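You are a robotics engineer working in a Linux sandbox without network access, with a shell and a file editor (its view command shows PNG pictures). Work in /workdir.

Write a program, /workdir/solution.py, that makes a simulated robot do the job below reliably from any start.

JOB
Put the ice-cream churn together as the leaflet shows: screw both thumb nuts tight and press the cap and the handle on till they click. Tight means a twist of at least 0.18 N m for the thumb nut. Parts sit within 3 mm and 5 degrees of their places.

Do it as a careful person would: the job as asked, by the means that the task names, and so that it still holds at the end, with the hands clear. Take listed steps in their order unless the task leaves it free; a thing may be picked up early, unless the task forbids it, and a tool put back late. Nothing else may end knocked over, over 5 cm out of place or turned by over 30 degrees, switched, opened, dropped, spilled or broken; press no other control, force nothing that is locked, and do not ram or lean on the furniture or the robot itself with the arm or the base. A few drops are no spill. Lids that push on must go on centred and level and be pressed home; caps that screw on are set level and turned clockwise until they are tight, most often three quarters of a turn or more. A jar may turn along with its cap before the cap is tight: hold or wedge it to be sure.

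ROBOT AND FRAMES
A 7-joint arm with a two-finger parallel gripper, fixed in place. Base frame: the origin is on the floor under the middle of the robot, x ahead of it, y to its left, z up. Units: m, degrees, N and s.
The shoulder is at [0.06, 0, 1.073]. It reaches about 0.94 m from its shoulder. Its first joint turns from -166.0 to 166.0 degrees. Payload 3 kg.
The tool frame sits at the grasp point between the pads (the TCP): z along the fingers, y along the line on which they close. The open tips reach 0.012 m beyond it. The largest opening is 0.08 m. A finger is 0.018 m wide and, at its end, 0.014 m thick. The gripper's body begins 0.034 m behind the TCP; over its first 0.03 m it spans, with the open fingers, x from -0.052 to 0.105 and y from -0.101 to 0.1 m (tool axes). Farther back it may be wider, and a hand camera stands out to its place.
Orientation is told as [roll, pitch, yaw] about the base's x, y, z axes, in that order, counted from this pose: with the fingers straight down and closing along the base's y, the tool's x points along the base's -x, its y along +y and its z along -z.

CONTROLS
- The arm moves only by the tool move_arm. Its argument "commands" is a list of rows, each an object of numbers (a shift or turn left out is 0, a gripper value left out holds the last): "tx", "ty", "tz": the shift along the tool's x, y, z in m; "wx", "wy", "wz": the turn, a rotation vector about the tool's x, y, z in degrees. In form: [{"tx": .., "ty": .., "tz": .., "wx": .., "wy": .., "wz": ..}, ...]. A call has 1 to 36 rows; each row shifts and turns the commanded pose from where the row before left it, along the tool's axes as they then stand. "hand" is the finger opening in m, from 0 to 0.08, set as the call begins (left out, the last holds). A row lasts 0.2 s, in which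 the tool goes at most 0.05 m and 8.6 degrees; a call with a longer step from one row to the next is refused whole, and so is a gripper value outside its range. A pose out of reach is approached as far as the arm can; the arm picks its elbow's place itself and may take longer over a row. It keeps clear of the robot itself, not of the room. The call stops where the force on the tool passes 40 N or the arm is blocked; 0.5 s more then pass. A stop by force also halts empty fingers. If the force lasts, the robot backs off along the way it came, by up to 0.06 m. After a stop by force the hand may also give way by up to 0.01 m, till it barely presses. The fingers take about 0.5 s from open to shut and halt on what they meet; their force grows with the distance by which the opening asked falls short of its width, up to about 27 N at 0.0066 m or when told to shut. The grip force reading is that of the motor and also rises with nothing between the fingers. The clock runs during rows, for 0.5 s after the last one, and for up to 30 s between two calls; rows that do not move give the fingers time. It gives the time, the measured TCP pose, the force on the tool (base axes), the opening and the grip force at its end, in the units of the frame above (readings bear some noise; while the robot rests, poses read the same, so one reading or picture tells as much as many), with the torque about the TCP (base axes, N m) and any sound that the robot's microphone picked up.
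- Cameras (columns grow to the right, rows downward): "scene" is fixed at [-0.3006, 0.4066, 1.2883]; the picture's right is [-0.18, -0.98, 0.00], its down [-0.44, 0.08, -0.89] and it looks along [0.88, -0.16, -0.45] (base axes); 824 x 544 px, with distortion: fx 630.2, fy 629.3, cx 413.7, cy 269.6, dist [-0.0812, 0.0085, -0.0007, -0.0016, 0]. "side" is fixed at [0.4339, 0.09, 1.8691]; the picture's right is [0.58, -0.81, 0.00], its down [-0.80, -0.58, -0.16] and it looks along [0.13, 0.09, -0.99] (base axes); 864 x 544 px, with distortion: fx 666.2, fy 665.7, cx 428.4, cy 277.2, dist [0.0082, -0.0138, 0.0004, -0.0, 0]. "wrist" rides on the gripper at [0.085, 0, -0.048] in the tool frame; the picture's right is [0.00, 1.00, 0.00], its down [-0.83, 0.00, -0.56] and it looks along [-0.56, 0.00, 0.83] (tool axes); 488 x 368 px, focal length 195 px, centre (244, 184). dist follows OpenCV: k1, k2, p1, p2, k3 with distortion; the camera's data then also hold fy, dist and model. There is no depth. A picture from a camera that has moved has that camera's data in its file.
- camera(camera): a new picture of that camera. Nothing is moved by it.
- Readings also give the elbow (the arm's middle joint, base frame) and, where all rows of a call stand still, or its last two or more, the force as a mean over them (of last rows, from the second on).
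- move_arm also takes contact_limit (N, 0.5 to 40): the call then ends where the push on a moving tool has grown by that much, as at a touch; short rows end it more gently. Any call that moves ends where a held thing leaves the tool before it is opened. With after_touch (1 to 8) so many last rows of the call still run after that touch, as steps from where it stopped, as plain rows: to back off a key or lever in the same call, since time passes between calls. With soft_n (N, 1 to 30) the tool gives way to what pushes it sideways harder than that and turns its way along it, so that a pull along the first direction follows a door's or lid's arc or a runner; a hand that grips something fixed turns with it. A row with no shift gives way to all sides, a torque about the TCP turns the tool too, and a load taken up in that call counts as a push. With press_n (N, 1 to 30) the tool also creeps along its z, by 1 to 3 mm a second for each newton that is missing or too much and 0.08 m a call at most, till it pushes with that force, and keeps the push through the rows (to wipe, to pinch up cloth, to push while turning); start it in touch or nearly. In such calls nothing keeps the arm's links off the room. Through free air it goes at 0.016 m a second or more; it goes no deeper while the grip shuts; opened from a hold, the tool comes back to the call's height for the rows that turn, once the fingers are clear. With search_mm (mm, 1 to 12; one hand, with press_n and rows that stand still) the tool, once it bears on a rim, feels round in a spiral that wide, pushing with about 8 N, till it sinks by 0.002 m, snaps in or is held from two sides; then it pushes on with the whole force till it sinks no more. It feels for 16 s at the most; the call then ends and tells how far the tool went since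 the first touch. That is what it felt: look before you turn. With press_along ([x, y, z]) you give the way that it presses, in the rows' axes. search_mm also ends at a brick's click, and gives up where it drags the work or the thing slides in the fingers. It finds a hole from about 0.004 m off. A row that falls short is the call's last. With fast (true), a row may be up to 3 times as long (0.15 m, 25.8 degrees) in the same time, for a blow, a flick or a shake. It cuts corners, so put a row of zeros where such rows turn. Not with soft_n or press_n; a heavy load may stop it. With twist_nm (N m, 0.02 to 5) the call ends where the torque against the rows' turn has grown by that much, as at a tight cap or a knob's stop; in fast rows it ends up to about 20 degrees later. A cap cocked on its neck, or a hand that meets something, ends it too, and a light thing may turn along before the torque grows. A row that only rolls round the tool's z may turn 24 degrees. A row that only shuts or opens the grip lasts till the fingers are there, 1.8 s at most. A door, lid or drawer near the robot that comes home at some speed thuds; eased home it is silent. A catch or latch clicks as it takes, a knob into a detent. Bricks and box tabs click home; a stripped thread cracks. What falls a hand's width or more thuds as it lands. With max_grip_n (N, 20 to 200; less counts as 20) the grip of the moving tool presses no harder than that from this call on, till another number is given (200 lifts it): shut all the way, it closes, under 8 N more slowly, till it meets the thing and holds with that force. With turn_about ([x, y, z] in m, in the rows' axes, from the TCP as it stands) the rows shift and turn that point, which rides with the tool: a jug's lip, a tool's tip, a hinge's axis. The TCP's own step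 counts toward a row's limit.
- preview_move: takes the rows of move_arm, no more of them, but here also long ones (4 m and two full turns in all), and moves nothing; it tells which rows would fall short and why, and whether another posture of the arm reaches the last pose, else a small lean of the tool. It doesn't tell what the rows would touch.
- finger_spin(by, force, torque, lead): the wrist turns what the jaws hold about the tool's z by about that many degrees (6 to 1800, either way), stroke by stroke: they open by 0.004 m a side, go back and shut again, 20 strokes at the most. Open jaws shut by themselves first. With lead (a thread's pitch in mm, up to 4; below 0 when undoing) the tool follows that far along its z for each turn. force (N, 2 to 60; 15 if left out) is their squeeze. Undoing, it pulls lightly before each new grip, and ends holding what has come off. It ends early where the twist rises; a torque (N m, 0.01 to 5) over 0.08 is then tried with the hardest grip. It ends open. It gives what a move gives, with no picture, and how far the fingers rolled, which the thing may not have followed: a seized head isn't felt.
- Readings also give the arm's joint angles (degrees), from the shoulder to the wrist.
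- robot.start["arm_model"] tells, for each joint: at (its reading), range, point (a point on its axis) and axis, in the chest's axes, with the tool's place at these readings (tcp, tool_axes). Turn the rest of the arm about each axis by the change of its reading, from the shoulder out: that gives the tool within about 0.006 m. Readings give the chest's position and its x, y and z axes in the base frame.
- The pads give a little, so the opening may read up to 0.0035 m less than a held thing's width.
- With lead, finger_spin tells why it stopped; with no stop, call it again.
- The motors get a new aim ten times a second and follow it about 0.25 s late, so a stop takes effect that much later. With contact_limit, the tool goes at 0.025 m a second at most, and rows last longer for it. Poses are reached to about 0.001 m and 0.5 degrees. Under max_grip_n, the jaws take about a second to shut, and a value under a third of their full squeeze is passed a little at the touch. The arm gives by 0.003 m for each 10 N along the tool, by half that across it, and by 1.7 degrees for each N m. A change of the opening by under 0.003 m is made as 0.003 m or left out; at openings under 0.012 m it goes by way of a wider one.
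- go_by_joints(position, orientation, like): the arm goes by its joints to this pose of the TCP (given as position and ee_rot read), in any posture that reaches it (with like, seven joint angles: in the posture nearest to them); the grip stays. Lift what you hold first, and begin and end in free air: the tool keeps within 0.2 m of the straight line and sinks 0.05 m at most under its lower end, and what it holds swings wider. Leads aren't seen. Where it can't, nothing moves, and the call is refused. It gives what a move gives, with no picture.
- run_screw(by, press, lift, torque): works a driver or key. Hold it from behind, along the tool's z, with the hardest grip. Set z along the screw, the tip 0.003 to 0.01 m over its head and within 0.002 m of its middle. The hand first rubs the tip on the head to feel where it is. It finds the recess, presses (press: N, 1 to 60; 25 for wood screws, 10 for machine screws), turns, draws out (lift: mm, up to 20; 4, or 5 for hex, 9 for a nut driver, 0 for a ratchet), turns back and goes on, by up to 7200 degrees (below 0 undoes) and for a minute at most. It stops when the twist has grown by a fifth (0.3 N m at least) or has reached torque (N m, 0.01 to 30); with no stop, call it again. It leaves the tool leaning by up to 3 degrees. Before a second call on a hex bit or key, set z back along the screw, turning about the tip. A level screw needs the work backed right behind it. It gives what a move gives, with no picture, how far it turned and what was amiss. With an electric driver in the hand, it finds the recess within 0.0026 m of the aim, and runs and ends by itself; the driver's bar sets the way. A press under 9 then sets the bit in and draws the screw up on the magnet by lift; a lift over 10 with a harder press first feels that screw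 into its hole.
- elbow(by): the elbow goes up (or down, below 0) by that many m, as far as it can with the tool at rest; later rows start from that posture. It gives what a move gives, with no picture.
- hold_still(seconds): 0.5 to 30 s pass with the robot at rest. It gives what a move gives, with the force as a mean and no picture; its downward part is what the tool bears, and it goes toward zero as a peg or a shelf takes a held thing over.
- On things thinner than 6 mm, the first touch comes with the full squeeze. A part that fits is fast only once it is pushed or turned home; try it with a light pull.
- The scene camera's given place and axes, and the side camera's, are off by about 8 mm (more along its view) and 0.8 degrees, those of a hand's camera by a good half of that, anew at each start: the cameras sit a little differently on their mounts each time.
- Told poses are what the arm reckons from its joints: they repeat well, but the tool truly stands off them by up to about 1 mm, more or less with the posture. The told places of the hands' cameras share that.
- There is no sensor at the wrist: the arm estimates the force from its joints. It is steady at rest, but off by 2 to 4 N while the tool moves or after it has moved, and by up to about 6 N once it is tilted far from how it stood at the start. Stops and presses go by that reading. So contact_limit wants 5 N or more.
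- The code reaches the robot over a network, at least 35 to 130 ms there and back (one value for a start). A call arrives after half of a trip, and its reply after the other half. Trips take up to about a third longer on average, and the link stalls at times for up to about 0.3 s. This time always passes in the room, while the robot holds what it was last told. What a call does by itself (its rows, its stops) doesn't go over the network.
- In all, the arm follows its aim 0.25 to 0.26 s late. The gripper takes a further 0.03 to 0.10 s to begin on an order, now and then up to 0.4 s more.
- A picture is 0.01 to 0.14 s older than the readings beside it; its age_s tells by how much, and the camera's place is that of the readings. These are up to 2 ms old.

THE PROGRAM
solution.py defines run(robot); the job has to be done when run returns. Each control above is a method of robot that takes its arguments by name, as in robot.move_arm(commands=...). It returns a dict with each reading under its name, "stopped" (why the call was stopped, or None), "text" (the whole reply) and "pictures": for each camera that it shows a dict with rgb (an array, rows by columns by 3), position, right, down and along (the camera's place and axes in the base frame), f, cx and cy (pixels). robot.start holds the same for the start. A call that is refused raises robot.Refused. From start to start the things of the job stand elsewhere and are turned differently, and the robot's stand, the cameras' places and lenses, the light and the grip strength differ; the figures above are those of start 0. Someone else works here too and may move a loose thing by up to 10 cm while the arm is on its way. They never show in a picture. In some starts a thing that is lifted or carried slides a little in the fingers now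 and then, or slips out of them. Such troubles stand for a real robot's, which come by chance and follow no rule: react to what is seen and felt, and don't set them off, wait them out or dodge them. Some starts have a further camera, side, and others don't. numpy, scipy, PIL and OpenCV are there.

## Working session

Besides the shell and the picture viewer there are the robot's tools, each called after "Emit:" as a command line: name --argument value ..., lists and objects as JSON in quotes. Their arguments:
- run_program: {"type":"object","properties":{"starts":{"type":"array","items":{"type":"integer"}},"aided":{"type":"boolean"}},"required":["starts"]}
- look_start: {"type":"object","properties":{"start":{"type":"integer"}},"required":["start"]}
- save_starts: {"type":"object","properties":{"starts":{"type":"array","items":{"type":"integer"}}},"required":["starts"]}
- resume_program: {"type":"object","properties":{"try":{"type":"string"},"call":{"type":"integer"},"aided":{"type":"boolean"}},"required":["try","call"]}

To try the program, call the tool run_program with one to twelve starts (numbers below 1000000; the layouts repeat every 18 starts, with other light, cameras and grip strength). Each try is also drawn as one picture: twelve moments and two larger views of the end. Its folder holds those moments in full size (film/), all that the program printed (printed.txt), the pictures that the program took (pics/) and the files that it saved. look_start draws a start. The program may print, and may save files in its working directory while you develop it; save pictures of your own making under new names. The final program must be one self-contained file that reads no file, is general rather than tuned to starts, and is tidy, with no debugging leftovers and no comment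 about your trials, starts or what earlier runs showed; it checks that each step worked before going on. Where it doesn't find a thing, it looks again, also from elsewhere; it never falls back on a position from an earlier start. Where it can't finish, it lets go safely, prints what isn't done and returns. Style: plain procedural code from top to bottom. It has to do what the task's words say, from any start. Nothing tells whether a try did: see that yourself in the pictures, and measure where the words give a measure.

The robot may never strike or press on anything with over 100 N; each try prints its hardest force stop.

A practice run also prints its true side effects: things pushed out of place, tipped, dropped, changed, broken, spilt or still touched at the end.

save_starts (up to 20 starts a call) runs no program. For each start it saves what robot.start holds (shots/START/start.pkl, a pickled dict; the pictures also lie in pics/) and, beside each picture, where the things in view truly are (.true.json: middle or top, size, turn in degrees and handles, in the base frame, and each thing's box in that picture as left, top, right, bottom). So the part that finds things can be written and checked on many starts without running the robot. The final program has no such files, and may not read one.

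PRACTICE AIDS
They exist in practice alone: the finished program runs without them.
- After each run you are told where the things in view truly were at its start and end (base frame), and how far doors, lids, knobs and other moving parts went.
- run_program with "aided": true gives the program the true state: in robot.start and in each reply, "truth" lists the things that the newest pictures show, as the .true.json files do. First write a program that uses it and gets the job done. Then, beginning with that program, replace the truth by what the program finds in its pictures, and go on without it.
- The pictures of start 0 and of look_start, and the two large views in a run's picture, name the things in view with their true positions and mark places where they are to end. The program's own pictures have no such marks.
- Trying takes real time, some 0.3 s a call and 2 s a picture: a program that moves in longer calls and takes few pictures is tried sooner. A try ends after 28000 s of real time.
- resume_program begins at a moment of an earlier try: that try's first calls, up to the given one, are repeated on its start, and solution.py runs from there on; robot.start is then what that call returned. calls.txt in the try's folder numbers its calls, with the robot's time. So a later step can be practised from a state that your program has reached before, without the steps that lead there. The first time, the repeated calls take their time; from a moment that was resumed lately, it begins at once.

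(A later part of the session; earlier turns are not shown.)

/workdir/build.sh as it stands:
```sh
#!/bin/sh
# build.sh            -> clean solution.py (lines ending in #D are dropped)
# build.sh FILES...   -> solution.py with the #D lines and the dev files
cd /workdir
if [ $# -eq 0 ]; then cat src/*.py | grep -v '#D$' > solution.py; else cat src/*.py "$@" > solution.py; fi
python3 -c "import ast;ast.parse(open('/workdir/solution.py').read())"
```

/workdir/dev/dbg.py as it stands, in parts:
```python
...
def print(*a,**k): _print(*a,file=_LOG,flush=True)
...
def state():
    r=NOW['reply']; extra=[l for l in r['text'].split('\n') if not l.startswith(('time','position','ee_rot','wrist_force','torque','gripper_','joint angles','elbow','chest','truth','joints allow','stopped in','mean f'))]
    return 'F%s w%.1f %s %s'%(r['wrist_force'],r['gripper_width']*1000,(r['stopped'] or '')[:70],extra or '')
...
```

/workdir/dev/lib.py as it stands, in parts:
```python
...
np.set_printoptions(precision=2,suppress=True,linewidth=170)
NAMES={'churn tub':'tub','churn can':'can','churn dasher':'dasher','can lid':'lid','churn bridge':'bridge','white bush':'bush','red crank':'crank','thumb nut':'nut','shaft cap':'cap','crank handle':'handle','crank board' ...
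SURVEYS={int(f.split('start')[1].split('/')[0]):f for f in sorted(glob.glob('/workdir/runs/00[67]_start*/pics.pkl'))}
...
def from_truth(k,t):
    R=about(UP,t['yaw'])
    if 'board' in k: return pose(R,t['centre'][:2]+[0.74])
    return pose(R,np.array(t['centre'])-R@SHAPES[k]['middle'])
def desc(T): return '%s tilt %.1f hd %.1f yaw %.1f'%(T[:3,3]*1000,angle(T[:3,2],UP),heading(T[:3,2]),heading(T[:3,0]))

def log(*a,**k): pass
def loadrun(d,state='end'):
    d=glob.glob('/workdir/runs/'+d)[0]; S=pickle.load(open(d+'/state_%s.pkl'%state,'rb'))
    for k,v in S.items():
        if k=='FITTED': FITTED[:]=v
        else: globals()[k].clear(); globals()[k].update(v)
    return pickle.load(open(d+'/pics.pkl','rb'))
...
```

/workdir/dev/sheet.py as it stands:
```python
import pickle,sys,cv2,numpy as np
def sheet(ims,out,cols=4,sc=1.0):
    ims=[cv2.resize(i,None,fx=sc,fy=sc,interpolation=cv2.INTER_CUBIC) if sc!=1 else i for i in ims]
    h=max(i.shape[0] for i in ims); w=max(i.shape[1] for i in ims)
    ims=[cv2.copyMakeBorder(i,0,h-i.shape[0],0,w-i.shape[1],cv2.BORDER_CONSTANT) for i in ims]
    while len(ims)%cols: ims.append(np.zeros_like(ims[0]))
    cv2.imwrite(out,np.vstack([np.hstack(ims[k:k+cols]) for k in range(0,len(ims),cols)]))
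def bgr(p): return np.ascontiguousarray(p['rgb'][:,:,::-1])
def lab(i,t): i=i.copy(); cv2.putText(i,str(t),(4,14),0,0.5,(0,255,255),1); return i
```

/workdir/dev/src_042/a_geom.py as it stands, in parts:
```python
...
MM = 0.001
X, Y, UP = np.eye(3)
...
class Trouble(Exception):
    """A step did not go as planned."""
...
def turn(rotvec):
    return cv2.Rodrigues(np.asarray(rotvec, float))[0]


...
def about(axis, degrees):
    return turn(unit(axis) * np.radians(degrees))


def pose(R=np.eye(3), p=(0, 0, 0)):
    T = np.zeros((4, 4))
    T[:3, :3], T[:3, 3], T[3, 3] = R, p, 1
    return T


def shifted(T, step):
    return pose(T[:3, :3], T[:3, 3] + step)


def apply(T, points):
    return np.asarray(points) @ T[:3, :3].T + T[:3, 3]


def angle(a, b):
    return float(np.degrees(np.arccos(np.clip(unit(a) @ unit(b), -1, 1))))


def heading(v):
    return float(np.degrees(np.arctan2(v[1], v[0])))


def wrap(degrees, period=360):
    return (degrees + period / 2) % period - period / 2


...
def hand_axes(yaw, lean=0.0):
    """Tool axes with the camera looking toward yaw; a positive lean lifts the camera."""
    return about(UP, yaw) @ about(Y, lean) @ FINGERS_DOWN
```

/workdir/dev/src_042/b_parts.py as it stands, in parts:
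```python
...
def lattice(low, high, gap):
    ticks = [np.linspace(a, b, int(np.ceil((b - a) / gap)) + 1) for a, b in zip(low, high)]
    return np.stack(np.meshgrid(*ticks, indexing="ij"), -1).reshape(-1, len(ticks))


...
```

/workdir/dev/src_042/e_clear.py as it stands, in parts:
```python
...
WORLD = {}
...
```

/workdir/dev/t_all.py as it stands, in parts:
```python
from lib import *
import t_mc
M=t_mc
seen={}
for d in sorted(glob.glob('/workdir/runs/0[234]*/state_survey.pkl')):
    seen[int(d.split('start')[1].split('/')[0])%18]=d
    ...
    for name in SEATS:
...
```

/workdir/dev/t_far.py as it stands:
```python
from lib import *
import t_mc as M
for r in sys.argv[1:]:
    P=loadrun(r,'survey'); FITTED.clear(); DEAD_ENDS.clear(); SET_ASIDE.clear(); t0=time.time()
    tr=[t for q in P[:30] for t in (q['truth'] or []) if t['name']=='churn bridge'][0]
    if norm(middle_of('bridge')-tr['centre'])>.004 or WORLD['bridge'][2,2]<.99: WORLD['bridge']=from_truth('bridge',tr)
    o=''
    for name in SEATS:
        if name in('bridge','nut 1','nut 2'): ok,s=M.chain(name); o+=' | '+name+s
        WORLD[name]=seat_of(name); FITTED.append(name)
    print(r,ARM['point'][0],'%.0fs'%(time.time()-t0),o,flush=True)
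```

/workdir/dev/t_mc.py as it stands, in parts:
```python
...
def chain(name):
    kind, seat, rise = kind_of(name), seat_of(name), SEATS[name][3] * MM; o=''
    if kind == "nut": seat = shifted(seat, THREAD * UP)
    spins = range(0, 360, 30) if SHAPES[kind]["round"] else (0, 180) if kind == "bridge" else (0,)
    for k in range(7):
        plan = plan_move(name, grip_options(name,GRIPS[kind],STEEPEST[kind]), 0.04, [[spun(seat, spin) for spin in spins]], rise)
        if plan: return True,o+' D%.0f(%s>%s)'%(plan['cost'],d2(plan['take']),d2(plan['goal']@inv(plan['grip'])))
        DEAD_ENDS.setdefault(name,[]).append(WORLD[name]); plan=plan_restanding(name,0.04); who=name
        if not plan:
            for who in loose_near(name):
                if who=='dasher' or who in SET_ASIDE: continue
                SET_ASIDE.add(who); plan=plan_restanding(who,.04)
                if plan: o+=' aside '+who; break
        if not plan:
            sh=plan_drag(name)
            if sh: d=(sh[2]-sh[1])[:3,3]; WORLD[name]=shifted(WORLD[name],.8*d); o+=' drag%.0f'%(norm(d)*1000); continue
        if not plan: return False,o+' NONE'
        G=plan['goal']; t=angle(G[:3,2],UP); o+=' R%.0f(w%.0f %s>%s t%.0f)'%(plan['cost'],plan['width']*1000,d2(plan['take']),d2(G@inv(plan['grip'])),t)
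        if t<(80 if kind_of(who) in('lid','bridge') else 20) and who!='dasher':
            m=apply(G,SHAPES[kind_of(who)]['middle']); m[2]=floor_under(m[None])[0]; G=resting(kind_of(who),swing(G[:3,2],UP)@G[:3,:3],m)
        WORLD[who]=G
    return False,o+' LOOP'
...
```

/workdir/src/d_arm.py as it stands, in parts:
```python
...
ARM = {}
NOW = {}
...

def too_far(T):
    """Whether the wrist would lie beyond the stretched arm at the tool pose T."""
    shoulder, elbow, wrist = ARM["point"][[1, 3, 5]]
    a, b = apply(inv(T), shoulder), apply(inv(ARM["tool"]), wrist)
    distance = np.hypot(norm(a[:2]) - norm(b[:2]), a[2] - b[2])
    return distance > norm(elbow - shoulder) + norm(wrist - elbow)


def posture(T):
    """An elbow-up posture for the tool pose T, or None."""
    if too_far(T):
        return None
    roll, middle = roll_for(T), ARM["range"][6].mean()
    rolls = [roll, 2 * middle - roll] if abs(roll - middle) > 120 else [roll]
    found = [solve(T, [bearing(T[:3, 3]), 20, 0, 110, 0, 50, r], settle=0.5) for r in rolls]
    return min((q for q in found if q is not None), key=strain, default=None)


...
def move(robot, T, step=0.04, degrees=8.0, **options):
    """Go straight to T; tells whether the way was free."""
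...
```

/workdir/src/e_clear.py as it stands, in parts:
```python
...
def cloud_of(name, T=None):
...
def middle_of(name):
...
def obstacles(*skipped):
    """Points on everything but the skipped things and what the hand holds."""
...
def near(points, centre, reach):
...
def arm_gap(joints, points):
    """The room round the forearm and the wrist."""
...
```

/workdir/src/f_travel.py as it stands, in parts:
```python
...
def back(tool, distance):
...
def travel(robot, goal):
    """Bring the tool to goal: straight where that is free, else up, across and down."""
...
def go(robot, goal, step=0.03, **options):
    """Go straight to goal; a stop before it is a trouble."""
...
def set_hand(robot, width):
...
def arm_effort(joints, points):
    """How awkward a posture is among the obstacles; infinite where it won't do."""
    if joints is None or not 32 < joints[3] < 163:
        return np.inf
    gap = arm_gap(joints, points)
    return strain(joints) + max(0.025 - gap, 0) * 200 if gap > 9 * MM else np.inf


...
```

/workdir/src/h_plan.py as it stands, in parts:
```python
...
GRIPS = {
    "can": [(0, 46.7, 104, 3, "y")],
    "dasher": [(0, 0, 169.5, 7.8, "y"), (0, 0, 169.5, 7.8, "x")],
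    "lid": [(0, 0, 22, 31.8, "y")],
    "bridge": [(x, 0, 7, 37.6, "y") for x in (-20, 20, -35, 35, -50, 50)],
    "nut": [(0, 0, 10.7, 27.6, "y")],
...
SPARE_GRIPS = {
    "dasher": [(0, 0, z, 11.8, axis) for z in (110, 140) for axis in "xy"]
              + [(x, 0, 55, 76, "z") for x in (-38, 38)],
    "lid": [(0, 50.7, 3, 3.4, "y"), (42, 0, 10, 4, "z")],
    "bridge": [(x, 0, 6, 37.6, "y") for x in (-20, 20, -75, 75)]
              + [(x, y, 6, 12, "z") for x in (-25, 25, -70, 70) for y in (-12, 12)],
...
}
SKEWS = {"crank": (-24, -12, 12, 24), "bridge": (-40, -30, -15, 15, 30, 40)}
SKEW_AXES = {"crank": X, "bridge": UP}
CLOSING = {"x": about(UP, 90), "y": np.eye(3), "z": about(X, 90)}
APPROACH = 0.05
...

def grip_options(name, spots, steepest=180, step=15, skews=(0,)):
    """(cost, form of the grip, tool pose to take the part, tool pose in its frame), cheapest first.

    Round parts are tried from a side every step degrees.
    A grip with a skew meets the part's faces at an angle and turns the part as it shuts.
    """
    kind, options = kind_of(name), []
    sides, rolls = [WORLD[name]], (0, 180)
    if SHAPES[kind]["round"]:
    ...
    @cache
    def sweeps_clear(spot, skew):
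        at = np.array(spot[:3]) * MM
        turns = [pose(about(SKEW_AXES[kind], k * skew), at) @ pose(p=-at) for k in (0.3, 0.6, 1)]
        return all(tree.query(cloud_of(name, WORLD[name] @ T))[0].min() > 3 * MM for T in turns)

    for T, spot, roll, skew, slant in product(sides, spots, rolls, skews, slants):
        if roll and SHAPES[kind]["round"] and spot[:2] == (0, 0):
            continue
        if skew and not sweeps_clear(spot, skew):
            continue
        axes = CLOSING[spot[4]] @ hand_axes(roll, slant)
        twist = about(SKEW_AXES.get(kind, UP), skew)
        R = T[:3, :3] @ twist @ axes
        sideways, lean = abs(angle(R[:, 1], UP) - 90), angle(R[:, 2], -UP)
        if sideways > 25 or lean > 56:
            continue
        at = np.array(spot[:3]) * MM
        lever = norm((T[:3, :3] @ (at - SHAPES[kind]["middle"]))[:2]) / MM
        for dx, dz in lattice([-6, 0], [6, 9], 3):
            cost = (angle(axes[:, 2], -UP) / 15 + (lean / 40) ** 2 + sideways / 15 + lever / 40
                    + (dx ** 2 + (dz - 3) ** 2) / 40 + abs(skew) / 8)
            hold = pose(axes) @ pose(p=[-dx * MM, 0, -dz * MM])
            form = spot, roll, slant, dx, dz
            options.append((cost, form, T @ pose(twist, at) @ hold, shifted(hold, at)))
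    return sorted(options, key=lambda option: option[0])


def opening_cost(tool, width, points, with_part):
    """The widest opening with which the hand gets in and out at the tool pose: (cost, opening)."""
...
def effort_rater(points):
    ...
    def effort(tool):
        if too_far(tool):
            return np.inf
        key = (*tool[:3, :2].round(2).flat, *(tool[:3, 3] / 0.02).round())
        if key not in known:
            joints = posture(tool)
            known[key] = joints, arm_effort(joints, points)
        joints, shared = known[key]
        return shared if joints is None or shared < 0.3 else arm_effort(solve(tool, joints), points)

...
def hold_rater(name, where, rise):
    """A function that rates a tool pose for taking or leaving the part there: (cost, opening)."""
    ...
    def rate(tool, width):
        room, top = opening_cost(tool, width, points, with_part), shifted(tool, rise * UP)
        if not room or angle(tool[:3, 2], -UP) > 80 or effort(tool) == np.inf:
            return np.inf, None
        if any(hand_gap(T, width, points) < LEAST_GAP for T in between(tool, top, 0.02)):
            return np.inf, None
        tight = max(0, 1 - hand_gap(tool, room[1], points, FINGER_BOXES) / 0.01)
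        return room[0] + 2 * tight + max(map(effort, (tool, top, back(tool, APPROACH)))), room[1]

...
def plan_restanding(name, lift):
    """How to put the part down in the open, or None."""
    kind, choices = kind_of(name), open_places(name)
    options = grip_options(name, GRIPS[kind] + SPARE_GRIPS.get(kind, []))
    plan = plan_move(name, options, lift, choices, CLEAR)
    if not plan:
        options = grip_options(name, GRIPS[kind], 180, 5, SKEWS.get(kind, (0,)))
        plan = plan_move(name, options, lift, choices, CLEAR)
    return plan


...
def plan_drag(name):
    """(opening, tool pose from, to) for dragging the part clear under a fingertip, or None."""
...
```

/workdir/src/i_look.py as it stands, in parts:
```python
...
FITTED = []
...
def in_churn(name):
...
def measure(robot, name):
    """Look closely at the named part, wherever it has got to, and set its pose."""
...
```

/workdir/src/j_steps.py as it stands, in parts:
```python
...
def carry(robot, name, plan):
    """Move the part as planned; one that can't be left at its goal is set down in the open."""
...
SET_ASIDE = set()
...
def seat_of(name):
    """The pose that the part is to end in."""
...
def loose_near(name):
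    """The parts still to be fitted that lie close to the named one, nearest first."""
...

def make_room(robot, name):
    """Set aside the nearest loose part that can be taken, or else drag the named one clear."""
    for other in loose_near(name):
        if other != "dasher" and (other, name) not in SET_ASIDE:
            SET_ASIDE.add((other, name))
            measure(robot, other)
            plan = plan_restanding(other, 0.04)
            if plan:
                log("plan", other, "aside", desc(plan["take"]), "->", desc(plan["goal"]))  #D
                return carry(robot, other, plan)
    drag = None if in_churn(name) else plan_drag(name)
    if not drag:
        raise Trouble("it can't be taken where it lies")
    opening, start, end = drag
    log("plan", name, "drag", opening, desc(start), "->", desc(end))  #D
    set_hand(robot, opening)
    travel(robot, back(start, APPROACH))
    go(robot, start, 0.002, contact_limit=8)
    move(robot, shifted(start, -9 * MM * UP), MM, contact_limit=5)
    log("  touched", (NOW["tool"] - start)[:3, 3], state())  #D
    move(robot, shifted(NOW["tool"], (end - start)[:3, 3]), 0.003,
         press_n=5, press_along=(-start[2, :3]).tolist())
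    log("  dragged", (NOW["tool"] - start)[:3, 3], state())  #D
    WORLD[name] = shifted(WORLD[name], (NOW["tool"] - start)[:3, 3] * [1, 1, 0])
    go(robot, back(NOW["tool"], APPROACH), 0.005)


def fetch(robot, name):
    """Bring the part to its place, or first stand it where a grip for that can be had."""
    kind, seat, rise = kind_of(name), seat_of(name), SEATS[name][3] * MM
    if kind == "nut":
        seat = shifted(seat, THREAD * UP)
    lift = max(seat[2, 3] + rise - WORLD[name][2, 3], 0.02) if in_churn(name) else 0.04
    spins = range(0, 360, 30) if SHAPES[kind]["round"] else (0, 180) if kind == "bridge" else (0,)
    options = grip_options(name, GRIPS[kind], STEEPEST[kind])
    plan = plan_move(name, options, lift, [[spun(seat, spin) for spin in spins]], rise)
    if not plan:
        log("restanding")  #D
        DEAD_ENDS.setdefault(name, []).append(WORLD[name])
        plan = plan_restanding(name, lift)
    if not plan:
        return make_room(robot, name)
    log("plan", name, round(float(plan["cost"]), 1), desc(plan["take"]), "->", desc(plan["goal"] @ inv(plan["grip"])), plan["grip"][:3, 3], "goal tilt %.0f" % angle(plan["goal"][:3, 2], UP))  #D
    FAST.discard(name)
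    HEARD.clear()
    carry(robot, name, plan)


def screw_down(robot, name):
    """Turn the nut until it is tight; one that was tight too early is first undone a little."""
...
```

```bash
cd /workdir; python3 - <<'E'
def sub(f,a,b):
    s=open(f).read(); assert s.count(a)==1,(f,a,s.count(a)); open(f,'w').write(s.replace(a,b))
sub('src/h_plan.py','''        room, top = opening_cost(tool, width, points, with_part), shifted(tool, rise * UP)
        if not room or angle(tool[:3, 2], -UP) > 80 or effort(tool) == np.inf:
            return np.inf, None
''','''        if too_far(tool) or angle(tool[:3, 2], -UP) > 80:
            return np.inf, None
        room, top = opening_cost(tool, width, points, with_part), shifted(tool, rise * UP)
        if not room or effort(tool) == np.inf:
            return np.inf, None
''')
E
cd dev; cat > t_tk.py <<'E'
from lib import *
from collections import Counter
r=sys.argv[1]; name='bridge'
P=loadrun(r,'survey'); FITTED.clear()
tr=[t for q in P[:30] for t in (q['truth'] or []) if t['name']=='churn bridge'][0]
WORLD['bridge']=from_truth('bridge',tr)
for n in ('can','dasher','lid'): WORLD[n]=seat_of(n); FITTED.append(n)
T0=WORLD[name]; print(desc(T0), {n:(middle_of(n)*1000).round() for n in ('handle','nut 1','nut 2','wide board','tub')})
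if len(sys.argv)>2:
    for n in loose_near(name): del WORLD[n]
def best(T):
    WORLD[name]=T; rate=hold_rater(name,T,.04); b=(np.inf,)
    for cost,form,take,grip in grip_options(name,GRIPS[name]+SPARE_GRIPS[name][2:4],180,5,(0,)+SKEWS[name]):
        if cost>b[0]: break
        if form[3] or form[4] not in (3,6): continue
        c=cost+rate(take,form[0][3]*MM)[0]
        if c<b[0]: b=(round(c,1),form[0][0],form[2],round(wrap(heading(take[:3,1])-heading(T[:3,1]),180)))
    return b
t0=time.time(); print('here',best(T0),time.time()-t0)
tree=cKDTree(obstacles(name))
for a in (-.09,-.06,-.03,0,.03,.06,.09):
    o=''
    for b in (-.03,-.015,0,.015,.03):
        T=shifted(T0,about(UP,-55)@[a,b,0])
        o+=' %24s'%str(best(T) if tree.query(cloud_of(name,T))[0].min()>.003 else 'hit').replace('np.float64','')
    print(a,o,flush=True)
E
(OMP_NUM_THREADS=1 timeout 560 python3 t_tk.py 037_start87 > /tmp/a0 2>&1 & OMP_NUM_THREADS=1 timeout 560 python3 t_tk.py 037_start87 x > /tmp/a1 2>&1; wait); cat /tmp/a0 /tmp/a1; grep -h "plan " ../runs/029_start33/log.txt | cut -c1-170
```

```text
[868. 326. 740.] tilt 0.0 hd 0.0 yaw 125.0 {'handle': array([791., 278., 761.]), 'nut 1': array([627.,  52., 746.]), 'nut 2': array([753., 240., 757.]), 'wide board': array([707., 206., 744.]), 'tub': array([545., 432., 828.])}
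here (inf,) 1.4909663200378418
-0.09                    (inf,)                   (inf,)                   (inf,)                   (inf,)                   (inf,)
-0.06                    (inf,)                   (inf,)                   (inf,)                   (inf,)                   (inf,)
-0.03                    (inf,)                   (inf,)                   (inf,)                   (inf,)                   (inf,)
0                    (inf,)                   (inf,)                   (inf,)                   (inf,)                   (inf,)
0.03                    (inf,)                   (inf,)                   (inf,)                   (inf,)                   (inf,)
0.06                    (inf,)                   (inf,)                   (inf,)                   (inf,)                   (inf,)
0.09                    (inf,)                   (inf,)                   (inf,)                   (inf,)                   (inf,)
[868. 326. 740.] tilt 0.0 hd 0.0 yaw 125.0 {'handle': array([791., 278., 761.]), 'nut 1': array([627.,  52., 746.]), 'nut 2': array([753., 240., 757.]), 'wide board': array([707., 206., 744.]), 'tub': array([545., 432., 828.])}
here (inf,) 1.4090123176574707
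-0.09                    (inf,)                   (inf,)                   (inf,)                   (inf,)                   (inf,)
-0.06                    (inf,)                   (inf,)                   (inf,)                   (inf,)                   (inf,)
-0.03                    (inf,)                   (inf,)                   (inf,)                   (inf,)                   (inf,)
0                    (inf,)                   (inf,)                   (inf,)                   (inf,)                   (inf,)
0.03                    (inf,)                   (inf,)                   (inf,)                   (inf,)                   (inf,)
0.06                    (inf,)                   (inf,)                   (inf,)                   (inf,)                   (inf,)
0.09                    (inf,)                   (inf,)                   (inf,)                   (inf,)                   (inf,)
[280 c44 p2] plan  18.95 [877.6 308.9 757.2] t135.2 h-15 y-14.9 0.08 [-25.1   0.   -0.2] [  23.1   86.3   -0.9   33.8  -51.3   33.1 -104.1] [860.2 313.5 739.7] t0.3 h36 y
```

```bash
cd /workdir/dev; cat > t_tk2.py <<'E'
from lib import *
r='037_start87'; name='bridge'
P=loadrun(r,'survey'); FITTED.clear()
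tr=[t for q in P[:30] for t in (q['truth'] or []) if t['name']=='churn bridge'][0]
WORLD['bridge']=from_truth('bridge',tr)
for n in ('can','dasher','lid'): WORLD[n]=seat_of(n); FITTED.append(n)
U=WORLD['tub']
print({n:(desc(inv(U)@WORLD[n])) for n in ('bridge','handle','wide board','leaflet','nut 1','nut 2','crank','bush','cap')},apply(inv(U),ARM['point'][0]))
for n in loose_near(name): del WORLD[n]
spots=[(x,0,7,37.6,'y') for x in (-95,-75,-50,-20,20,50,75,95)]
def best(T):
    WORLD[name]=T; rate=hold_rater(name,T,.04); b=(np.inf,)
    for cost,form,take,grip in grip_options(name,spots,55,5,(0,-15,15,-30,30,-40,40)):
        if cost>b[0]: break
        if form[3] or form[4] not in (6,): continue
        c=cost+rate(take,form[0][3]*MM)[0]
        if c<b[0]: b=(c,form[0][0],angle(take[:3,2],-UP),wrap(heading(take[:3,1])-heading(T[:3,1]),180))
    return '-' if len(b)==1 else '%.0f x%d s%.0f k%.0f'%b
tree=cKDTree(obstacles(name))
for yaw in map(int,sys.argv[1:]):
  print('yaw',yaw)
  for y in (.17,.15,.13,.11,.09):
    o=''
    for x in (.15,.18,.21,.24,.27,.30,.33):
        T=U@pose(about(UP,yaw),[x,y,0])
        o+=' %18s'%(best(T) if tree.query(cloud_of(name,T))[0].min()>.003 else 'hit')
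    print(y,o,flush=True)
E
(OMP_NUM_THREADS=1 timeout 560 python3 t_tk2.py -45 -30 -15 > /tmp/a0 2>&1 & OMP_NUM_THREADS=1 timeout 560 python3 t_tk2.py 0 15 30 45 > /tmp/a1 2>&1; wait); cat /tmp/a0; tail -n +2 /tmp/a1
```

```text
{'bridge': '[313.48 130.95   0.78] tilt 0.0 hd 0.0 yaw 165.8', 'handle': '[300.53  27.66  20.66] tilt 87.5 hd 130.8 yaw -142.3', 'wide board': '[269.52 -65.07   0.  ] tilt 0.0 hd 0.0 yaw -4.3', 'leaflet': '[ 50.67 233.39   0.59] tilt 36.0 hd 90.2 yaw 0.2', 'nut 1': '[ 309.75 -234.22   -0.86] tilt 2.2 hd 71.5 yaw 17.8', 'nut 2': '[282.6   -9.48   9.98] tilt 1.4 hd -134.6 yaw -79.2', 'crank': '[ 233.85 -150.67    9.59] tilt 1.1 hd 166.5 yaw -130.2', 'bush': '[342.36 -40.62  10.02] tilt 0.4 hd 100.9 yaw 124.0', 'cap': '[ 376.32 -134.51   10.03] tilt 1.7 hd 126.0 yaw 105.0'} [-0.09 -0.64  0.33]
yaw -45
0.17                 hit                hit                hit                hit                hit                hit                hit
0.15                 hit                hit                hit                hit                hit                hit                hit
0.13                 hit                hit                hit                hit                hit                hit                hit
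0.11                 hit                hit                hit                hit                hit                hit                hit
0.09                 hit                hit                hit                hit                hit                hit                hit
yaw -30
0.17                 hit                hit                hit                hit                hit                hit                hit
0.15                   -                  -                  -                  -                  -                  -                  -
0.13                 hit                hit                hit                hit                hit                hit                  -
0.11                 hit                hit                hit                hit                hit                hit                hit
0.09                 hit                hit                hit                hit                hit                hit                hit
yaw -15
0.17                   -                  -                  -                  -                  -                  -                  -
0.15                   -                  -                  -                  -                  -                  -                  -
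0.13                   -                  -                  -                  -                  -                  -                  -
0.11                 hit                hit                hit                  -                  -                  -                  -
0.09                 hit                hit                hit                hit                hit                hit                hit
yaw 0
0.17                   -                  -                  -                  -                  -                  -                  -
0.15                   -                  -                  -                  -                  -                  -                  -
0.13                   -                  -                  -                  -                  -                  -                  -
0.11                   -                  -                  -                  -                  -                  -                  -
0.09                 hit                hit                hit                hit                hit                hit                hit
yaw 15
0.17                   -                  -                  -                  -                  -                  -                  -
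0.15                   -                  -                  -                  -                  -                  -                  -
0.13                   -                  -                  -                  -                  -                  -                  -
0.11                 hit                  -                  -                hit                hit                hit                hit
0.09                 hit                hit                hit                hit                hit                hit                hit
yaw 30
0.17                 hit                hit                  -                  -                  -                  -                  -
0.15                   -                  -                  -                  -                  -                  -                  -
0.13                   -                  -                  -                hit                hit                hit                hit
0.11                 hit                  -                hit                hit                hit                hit                hit
0.09                 hit                hit                hit                hit                hit                hit                hit
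yaw 45
0.17                 hit                hit                hit                  -                  -                  -                  -
0.15                 hit                hit                hit                hit                hit                hit                hit
0.13                   -                  -                hit                hit                hit                hit                hit
0.11                 hit                hit                hit                hit                hit                hit                hit
0.09                 hit                hit                hit                hit                hit                hit                hit
```

```bash
cd /workdir; python3 - <<'E'
def sub(f,a,b):
    s=open(f).read(); assert s.count(a)==1,(f,a,s.count(a)); open(f,'w').write(s.replace(a,b))
h='src/h_plan.py'
sub(h,'''SKEWS = {"crank": (-24, -12, 12, 24), "bridge": (-40, -30, -15, 15, 30, 40)}
SKEW_AXES = {"crank": X, "bridge": UP}
''','''
# kind: turns about its own axes, in degrees, that the shutting fingers may give it
SKEWS = {
    "crank": [(x, 0, 0) for x in (-24, -12, 12, 24)],
    "bridge": [(x, 0, z) for x in (0, -4, 4, -7, 7) for z in (0, -15, 15, -30, 30, -40, 40)],
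}
NO_SKEW = [(0, 0, 0)]
''')
sub(h,'def grip_options(name, spots, steepest=180, step=15, skews=(0,)):','def grip_options(name, spots, steepest=180, step=15, skews=NO_SKEW):')
sub(h,'''    @cache
    def sweeps_clear(spot, skew):
        at = np.array(spot[:3]) * MM
        turns = [pose(about(SKEW_AXES[kind], k * skew), at) @ pose(p=-at) for k in (0.3, 0.6, 1)]
        return all(tree.query(cloud_of(name, WORLD[name] @ T))[0].min() > 3 * MM for T in turns)

''','''    @cache
    def rise_by(spot, skew):
        """How far the skew lifts the part, or None where it swings it into something."""
        at = np.array(spot[:3]) * MM
        for share in (0.3, 0.6, 1):
            twist = pose(turn(share * np.radians(skew)), at) @ pose(p=-at)
            cloud = cloud_of(name, WORLD[name] @ twist)
            if tree.query(cloud)[0].min() < 3 * MM:
                return None
        return max(cloud_of(name)[:, 2].min() - cloud[:, 2].min(), 0)

''')
sub(h,'''        if skew and not sweeps_clear(spot, skew):
            continue
        axes = CLOSING[spot[4]] @ hand_axes(roll, slant)
        twist = about(SKEW_AXES.get(kind, UP), skew)
''','''        rise = rise_by(spot, skew) if any(skew) else 0
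        if rise is None:
            continue
        axes, twist = CLOSING[spot[4]] @ hand_axes(roll, slant), turn(np.radians(skew))
''')
sub(h,'''        for dx, dz in lattice([-6, 0], [6, 9], 3):
            cost = (angle(axes[:, 2], -UP) / 15 + (lean / 40) ** 2 + sideways / 15 + lever / 40
                    + (dx ** 2 + (dz - 3) ** 2) / 40 + abs(skew) / 8)
            hold = pose(axes) @ pose(p=[-dx * MM, 0, -dz * MM])
            form = spot, roll, slant, dx, dz
            options.append((cost, form, T @ pose(twist, at) @ hold, shifted(hold, at)))
''','''        cost = (angle(axes[:, 2], -UP) / 15 + (lean / 40) ** 2 + sideways / 15 + lever / 40
                + norm(skew) / 8)
        base = shifted(T @ pose(twist, at), rise * UP)
        for dx, dz in product(range(-6, 7, 3), range(0, 10, 3)):
            hold = pose(axes, axes @ [-dx * MM, 0, -dz * MM])
            options.append((cost + (dx ** 2 + (dz - 3) ** 2) / 40, (spot, roll, slant, dx, dz),
                            base @ hold, shifted(hold, at)))
''')
sub(h,'SKEWS.get(kind, (0,))','SKEWS.get(kind, NO_SKEW)')
E
sed -i 's/(0,-15,15,-30,30,-40,40)/SKEWS[name]/; s/if form\[3\] or form\[4\] not in (6,): continue/if form[3] or form[4] not in (6,9): continue/; s/(-95,-75,-50,-20,20,50,75,95)/(-50,-20,20,50)/' dev/t_tk2.py; sed -i "s/wrap(heading(take\[:3,1\])-heading(T\[:3,1\]),180))/wrap(heading(take[:3,1])-heading(T[:3,1]),180),abs(angle(take[:3,1],UP)-90))/; s/k%.0f'%b/k%.0f r%.0f'%b/; s/%18s/%20s/; s/(.15,.18,.21,.24,.27,.30,.33)/(.18,.21,.24,.27,.30,.33)/; s/(.17,.15,.13,.11,.09)/(.145,.13,.12,.11)/" dev/t_tk2.py; cd dev; (OMP_NUM_THREADS=1 timeout 560 python3 t_tk2.py -15 -8 > /tmp/a0 2>&1 & OMP_NUM_THREADS=1 timeout 560 python3 t_tk2.py 0 10 > /tmp/a1 2>&1; wait); tail -n +2 /tmp/a0; tail -n +2 /tmp/a1
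```

```text
yaw -15
0.145                     -                    -                    -                    -                    -                    -
0.13                     -                    -                    -                    -                    -                    -
0.12       8 x20 s8 k15 r7                    -                    -                    -                    -                    -
0.11                   hit                  hit    10 x-50 s8 k15 r7                    -                    -                    -
yaw -8
0.145                     -                    -                    -                    -                    -                    -
0.13                     -                    -                    -                    -                    -                    -
0.12       8 x20 s8 k15 r7                    -                    -                    -                    -                    -
0.11     8 x-20 s10 k15 r4      7 x-20 s6 k0 r4     9 x-50 s8 k15 r7                    -                    -                    -
yaw 0
0.145   13 x-20 s23 k-30 r7  12 x-50 s32 k-30 r7                    -                    -                    -                    -
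0.13    9 x-20 s17 k-15 r7   9 x-50 s22 k-15 r7                    -                    -                    -                    -
0.12     8 x20 s13 k-15 r7   7 x-20 s17 k-15 r7                    -                    -                    -                    -
0.11      9 x50 s9 k-15 r7     8 x20 s9 k-15 r7      9 x-50 s6 k0 r4                    -                    -                    -
yaw 10
0.145   12 x-20 s33 k-40 r6  12 x-50 s18 k-30 r7                    -                    -                    -                    -
0.13    8 x-20 s13 k-15 r7   8 x-50 s17 k-15 r7    9 x-50 s9 k-15 r7                    -                    -                    -
0.12       7 x-20 s6 k0 r4   7 x-20 s13 k-15 r7   7 x-50 s13 k-15 r7    8 x-50 s9 k-15 r7                    -                    -
0.11      7 x-50 s10 k0 r0                    -                    -                  hit                  hit                    -
```

```bash
cd /workdir; python3 - <<'E'
def sub(f,a,b):
    s=open(f).read(); assert s.count(a)==1,(f,a,s.count(a)); open(f,'w').write(s.replace(a,b))
j='src/j_steps.py'
s=open(j).read(); a=s.index('def make_room'); b=s.index('def fetch')
s=s[:a]+'''def hemmed_in(name):
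    """Whether only its loose neighbours keep the part from being taken."""
    away = {other: WORLD.pop(other) for other in loose_near(name)}
    plan = plan_restanding(name, 0.04) if away else None
    WORLD.update(away)
    return plan is not None


def set_aside(robot, name):
    """Move the nearest neighbour of the part that can be taken; tells whether there was one."""
    for other in loose_near(name):
        if other != "dasher" and (other, name) not in SET_ASIDE:
            SET_ASIDE.add((other, name))
            measure(robot, other)
            plan = plan_restanding(other, 0.04)
            if plan:
                log("plan", other, "aside", desc(plan["take"]), "->", desc(plan["goal"]))  #D
                carry(robot, other, plan)
                return True
    return False


def drag(robot, name):
    """Drag the part under a fingertip to a better spot; tells whether there was a way to."""
    plan = None if in_churn(name) else plan_drag(name)
    if not plan:
        return False
    opening, start, end = plan
    log("plan", name, "drag", opening, desc(start), "->", desc(end))  #D
    set_hand(robot, opening)
    travel(robot, back(start, APPROACH))
    go(robot, start, 0.002, contact_limit=8)
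    move(robot, shifted(start, -9 * MM * UP), MM, contact_limit=5)
    log("  touched", (NOW["tool"] - start)[:3, 3], state())  #D
    move(robot, shifted(NOW["tool"], (end - start)[:3, 3]), 0.003,
         press_n=5, press_along=(-start[2, :3]).tolist())
    log("  dragged", (NOW["tool"] - start)[:3, 3], state())  #D
    WORLD[name] = shifted(WORLD[name], (NOW["tool"] - start)[:3, 3] * [1, 1, 0])
    go(robot, back(NOW["tool"], APPROACH), 0.005)
    return True


def make_room(robot, name):
    """Get a part that can't be taken free of its neighbours, or within reach."""
    for remedy in (set_aside, drag) if hemmed_in(name) else (drag, set_aside):
        if remedy(robot, name):
            return
    raise Trouble("it can't be taken where it lies")


'''+s[b:]
open(j,'w').write(s)
m='dev/t_mc.py'
s=open(m).read(); a=s.index("        if not plan:\n            for who"); b=s.index("        if not plan: return False")
s=s[:a]+'''        if not plan:
            sh=None
            for rem in 'ad' if hemmed_in(name) else 'da':
                if rem=='a':
                    for who in loose_near(name):
                        if who=='dasher' or who in SET_ASIDE: continue
                        SET_ASIDE.add(who); plan=plan_restanding(who,.04)
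                        if plan: o+=' aside '+who; break
                else: sh=plan_drag(name)
                if plan or sh: break
            if sh:
                d=(sh[2]-sh[1])[:3,3]; WORLD[name]=shifted(WORLD[name],.85*d); o+=' drag%.0f%s'%(norm(d)*1000,(apply(inv(WORLD['tub']),middle_of(name))[:2]*1000).round()); continue
'''+s[b:]
open(m,'w').write(s)
E
cd dev; (OMP_NUM_THREADS=1 timeout 570 python3 t_far.py 030_start57 025_start39 > /tmp/a0 2>&1 & OMP_NUM_THREADS=1 timeout 570 python3 t_far.py 037_start87 030_start69 > /tmp/a1 2>&1; wait); cat /tmp/a0 /tmp/a1
```

```text
030_start57 [ 0.06 -0.    1.07] 37s  | bridge D5(-1>0) | nut 1 aside handle R7(w26 -7>60 t0) drag30[281. 155.] aside crank R2(w9 -2>0 t0) D6(35>35) | nut 2 D4(-3>50)
025_start39 [ 0.06 -0.    1.07] 42s  | bridge D5(-2>0) | nut 1 drag90[231. 194.] drag60[214. 146.] aside handle R8(w26 -12>55 t0) D6(-12>-15) | nut 2 D4(-7>35)
037_start87 [0.06 0.   1.07] 139s  | bridge drag90[238. 117.] drag30[213. 112.] R7(w38 -6>-5 t0) D3(0>0) | nut 1 D0(2>0) | nut 2 D0(1>0)
030_start69 [ 0.06 -0.    1.07] 9s  | bridge R18(w38 43>40 t0) D3(0>0) | nut 1 D0(10>0) | nut 2 D0(8>0)
```

```bash
cd /workdir; python3 - <<'E'
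def sub(f,a,b):
    s=open(f).read(); assert s.count(a)==1,(f,a,s.count(a)); open(f,'w').write(s.replace(a,b))
d='src/d_arm.py'; h='src/h_plan.py'
sub(d,'''def too_far(T):
    """Whether the wrist would lie beyond the stretched arm at the tool pose T."""''','''def reach_left(T):
    """By how much the stretched arm would reach beyond the wrist's place at the tool pose T."""''')
sub(d,'return distance > norm(elbow - shoulder) + norm(wrist - elbow)','return norm(elbow - shoulder) + norm(wrist - elbow) - distance')
sub(d,'    if too_far(T):','    if reach_left(T) < 0:')
sub(h,'''        if too_far(tool):
            return np.inf
        key = (*tool[:3, :2].round(2).flat, *(tool[:3, 3] / 0.02).round())
''','''        key = (*tool[:3, :2].round(2).flat, *(tool[:3, 3] / 0.02).round(),
               np.clip(reach_left(tool) // (2 * MM), -1, 6))
''')
sub(h,'if too_far(tool) or angle','if reach_left(tool) < 0 or angle')
sub(h,'''        at = np.array(spot[:3]) * MM
        for share in (0.3, 0.6, 1):
            twist = pose(turn(share * np.radians(skew)), at) @ pose(p=-at)
            cloud = cloud_of(name, WORLD[name] @ twist)
            if tree.query(cloud)[0].min() < 3 * MM:
                return None
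        return max(cloud_of(name)[:, 2].min() - cloud[:, 2].min(), 0)
''','''        at, before = np.array(spot[:3]) * MM, cloud_of(name)
        for share in (0.3, 0.6, 1):
            twist = pose(turn(share * np.radians(skew)), at) @ pose(p=-at)
            after = cloud_of(name, WORLD[name] @ twist)
            if (tree.query(after)[0] < 3 * MM + 0.1 * norm(after - before, axis=1)).any():
                return None
        return max(before[:, 2].min() - after[:, 2].min(), 0)
''')
E
grep -n too_far src/*; cd dev; (OMP_NUM_THREADS=1 timeout 570 python3 t_far.py 030_start57 025_start39 023_start21 > /tmp/a0 2>&1 & OMP_NUM_THREADS=1 timeout 570 python3 t_far.py 037_start87 030_start69 023_start33 > /tmp/a1 2>&1; wait); cat /tmp/a0 /tmp/a1
```

```text
030_start57 [ 0.06 -0.    1.07] 44s  | bridge D5(-1>0) | nut 1 aside handle R7(w26 -7>60 t0) drag30[281. 155.] aside crank R2(w9 -2>0 t0) D6(35>35) | nut 2 D4(-3>50)
025_start39 [ 0.06 -0.    1.07] 52s  | bridge D5(-2>0) | nut 1 drag90[231. 194.] drag60[214. 146.] aside handle R8(w26 -12>55 t0) D6(-12>-15) | nut 2 D4(-7>35)
023_start21 [ 0.06 -0.    1.07] 46s  | bridge D5(1>0) | nut 1 aside handle R6(w26 -7>60 t0) drag30[281. 156.] aside crank R2(w9 -2>0 t0) D7(39>40) | nut 2 D4(-5>50)
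037_start87 [0.06 0.   1.07] 151s  | bridge drag90[238. 117.] drag30[213. 112.] R7(w38 -6>-5 t0) D3(0>0) | nut 1 D0(2>0) | nut 2 D0(1>0)
030_start69 [ 0.06 -0.    1.07] 131s  | bridge drag90[240. 117.] drag30[215. 113.] R9(w38 8>5 t0) D3(0>0) | nut 1 D0(10>0) | nut 2 D0(8>0)
023_start33 [0.06 0.   1.07] 125s  | bridge drag60[266. 114.] drag30[241. 109.] R14(w38 -7>-5 t0) D3(0>0) | nut 1 D0(5>0) | nut 2 D0(1>0)
```

```bash
cd /workdir/dev; cat > t_n.py <<'E'
from lib import *
from collections import Counter
for r in sys.argv[1:]:
    P=loadrun(r,'survey'); FITTED.clear(); name='nut 1'
    for n in ('can','dasher','lid','bridge'): WORLD[n]=seat_of(n); FITTED.append(n)
    U=WORLD['tub']; print(desc(WORLD[name]),{n:(apply(inv(U),middle_of(n))*1000).round() for n in [name]+loose_near(name)})
    for gone in ((),('handle',),('handle','crank'),('handle','crank','bush')):
        away={n:WORLD.pop(n) for n in gone}
        rate=hold_rater(name,WORLD[name],.04); ok=[]; C=Counter(); pts=obstacles(name)
        for cost,form,take,grip in grip_options(name,GRIPS['nut'],180,5):
            if reach_left(take)<0: continue
            c=rate(take,form[0][3]*MM)[0]
            if c<np.inf: ok.append((round(cost+c,1),form[2:],round(heading(take[:3,2])),round(reach_left(take)*1000,1)))
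            else:
                q=posture(take) if C['n']%20==0 else 0; C['n']+=1
                if q is None: C['ik']+=1
                elif not np.isscalar(q): C['elbow' if q[3]<32 else 'gap' if arm_gap(q,pts)<.009 else 'hand']+=1
        print(gone,len(ok),sorted(ok)[:4],C)
        WORLD.update(away)
E
(OMP_NUM_THREADS=1 timeout 570 python3 t_n.py 030_start57 > /tmp/a0 2>&1 & OMP_NUM_THREADS=1 timeout 570 python3 t_n.py 025_start39 > /tmp/a1 2>&1; wait); cat /tmp/a0 /tmp/a1 | sed 's/np.float64//g'
```

```text
[928.51 152.96 739.16] tilt 0.9 hd -40.0 yaw 110.8 {'nut 1': array([303., 168.,   7.]), 'handle': array([252., 139.,  16.]), 'crank': array([273.,  51.,  25.]), 'bush': array([342.,  31.,  20.])}
() 0 [] Counter({'n': 2264, 'gap': 71, 'elbow': 27, 'hand': 11, 'ik': 5})
('handle',) 0 [] Counter({'n': 2264, 'gap': 71, 'elbow': 27, 'hand': 11, 'ik': 5})
('handle', 'crank') 0 [] Counter({'n': 2264, 'gap': 71, 'elbow': 27, 'hand': 11, 'ik': 5})
('handle', 'crank', 'bush') 0 [] Counter({'n': 2264, 'gap': 71, 'elbow': 27, 'hand': 11, 'ik': 5})
[929.31 151.78 740.47] tilt 6.1 hd -18.4 yaw -58.0 {'nut 1': array([303., 169.,   8.]), 'handle': array([252., 138.,  18.]), 'crank': array([273.,  51.,  24.]), 'bush': array([343.,  31.,  21.])}
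() 0 [] Counter({'n': 1914, 'gap': 72, 'elbow': 12, 'ik': 6, 'hand': 6})
('handle',) 0 [] Counter({'n': 1914, 'gap': 72, 'elbow': 12, 'ik': 6, 'hand': 6})
('handle', 'crank') 0 [] Counter({'n': 1914, 'gap': 72, 'elbow': 12, 'ik': 6, 'hand': 6})
('handle', 'crank', 'bush') 0 [] Counter({'n': 1914, 'gap': 72, 'elbow': 12, 'ik': 6, 'hand': 6})
```

```bash
cd /workdir/dev; cat > t_n2.py <<'E'
from lib import *
P=loadrun('030_start57','survey'); FITTED.clear(); name='nut 1'
for n in ('can','dasher','lid','bridge'): WORLD[n]=seat_of(n); FITTED.append(n)
for n in ('handle','crank'): WORLD.pop(n)
pts=obstacles(name); nr=near(pts,WORLD[name][:3,3],.33); wp=np.vstack([nr,cloud_of(name)]); k=0
for cost,form,take,grip in grip_options(name,GRIPS['nut'],180,5):
    if reach_left(take)<0 or not opening_cost(take,.0276,nr,wp): continue
    qs=[posture(T) for T in (take,back(take,.025),back(take,.05),shifted(take,.04*UP))]
    if qs[0] is None: continue
    g=[round(arm_gap(q,pts)*1000) if q is not None else None for q in qs]
    if g[0]>5: print(round(cost,1),form[2:],round(heading(take[:3,2])),qs[0].round(),g); k+=1
    if k>25: break
E
OMP_NUM_THREADS=1 timeout 570 python3 t_n2.py | sed 's/np.float64//g'
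```

```text
6.1 (45, -6, 9) 41 [  8.  88.   0.  31.  48.  30. 112.] [37, 54, 59, 58]
```

```bash
cd /workdir; sed -i 's/not 32 < joints\[3\] < 163/not 30 < joints[3] < 163/' src/f_travel.py; cd dev; (OMP_NUM_THREADS=1 timeout 570 python3 t_all.py 0 1 2 3 4 5 6 > /tmp/a0 2>&1 & OMP_NUM_THREADS=1 timeout 570 python3 t_all.py 7 8 9 12 13 14 17 > /tmp/a1 2>&1; wait); cat /tmp/a0 /tmp/a1; cd ..; ./build.sh dev/dbg.py
```

```text
0 030_start54/ 27s  | lid D6(40>40) | crank R3(w9 -12>25 t0) D2(0>0) | handle D8(31>-55)
1 037_start73/ 29s  | lid D6(39>40) | nut 2 R9(w28 -17>20 t90) D6(45>-45) | handle R11(w26 3>74 t16) D0(0>0)
2 037_start74/ 14s  | lid D7(32>40) | handle D5(43>-45)
3 030_start57/ 43s  | lid D8(32>40) | bridge D5(-1>0) | nut 1 aside handle R7(w26 -7>60 t0) aside crank R2(w9 -2>0 t0) R11(w28 45>45 t0) D0(0>0) | nut 2 D5(-8>45)
4 031_start58/ 19s  | lid D8(33>40) | crank D5(11>10) | cap D8(28>-65) | handle D6(45>-45)
5 031_start59/ 19s  | lid D6(31>40) | handle R9(w26 -0>-15 t90) D6(35>-55)
6 037_start78/ 23s  | lid D6(40>40) | bridge R7(w38 -15>-15 t0) D3(0>0) | handle D8(27>-60)
7 024_start25/ 22s  | lid D6(40>40) | handle D5(50>-40)
8 030_start62/ 44s  | lid D6(40>40) | nut 2 R9(w28 2>0 t90) D7(45>-45) | crank D6(16>15) | cap R14(w19 51>-25 t100) D14(30>-70) | handle D10(35>-50)
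9 037_start81/ 17s  | lid D7(33>40) | bridge D5(6>0) | handle D13(-26>65)
12 031_start66/ 46s  | can D5(15>25) | lid D7(34>40) | nut 1 D5(18>15) | nut 2 R8(w28 25>20 t90) D5(40>-50) | crank R1(w9 1>0 t0) D2(0>0) | handle D13(19>-75)
13 037_start85/ 19s  | lid D8(32>40) | handle D12(-26>65)
14 025_start50/ 26s  | lid D5(24>40) | handle D7(14>-75)
17 031_start71/ 18s  | lid D7(29>40) | handle D6(17>-70)
```

```bash
cd /workdir; for d in runs/037_*; do echo $d $(stat -c %y $d/solution.py $d/state_survey.pkl $d/state_end.pkl $d/film.png | cut -c12-19) $(tail -3 $d/log.txt | grep -o 'c[0-9]* p[0-9]*' | tail -1) $(wc -l < $d/calls.txt); done; nproc
```

```text
runs/037_start73 03:32:49 03:42:30 04:14:17 00:00:00 776
runs/037_start74 03:32:49 03:42:19 03:56:49 00:00:00 c389 p122 505
runs/037_start78 03:33:13 03:42:40 04:09:56 00:00:00 819
runs/037_start81 03:32:48 03:42:35 04:07:33 00:00:00 666
runs/037_start85 03:33:10 03:42:33 04:31:17 00:00:00 c835 p362 1370
runs/037_start87 03:32:44 03:42:12 04:23:16 00:00:00 c1395 p152 690
2
```

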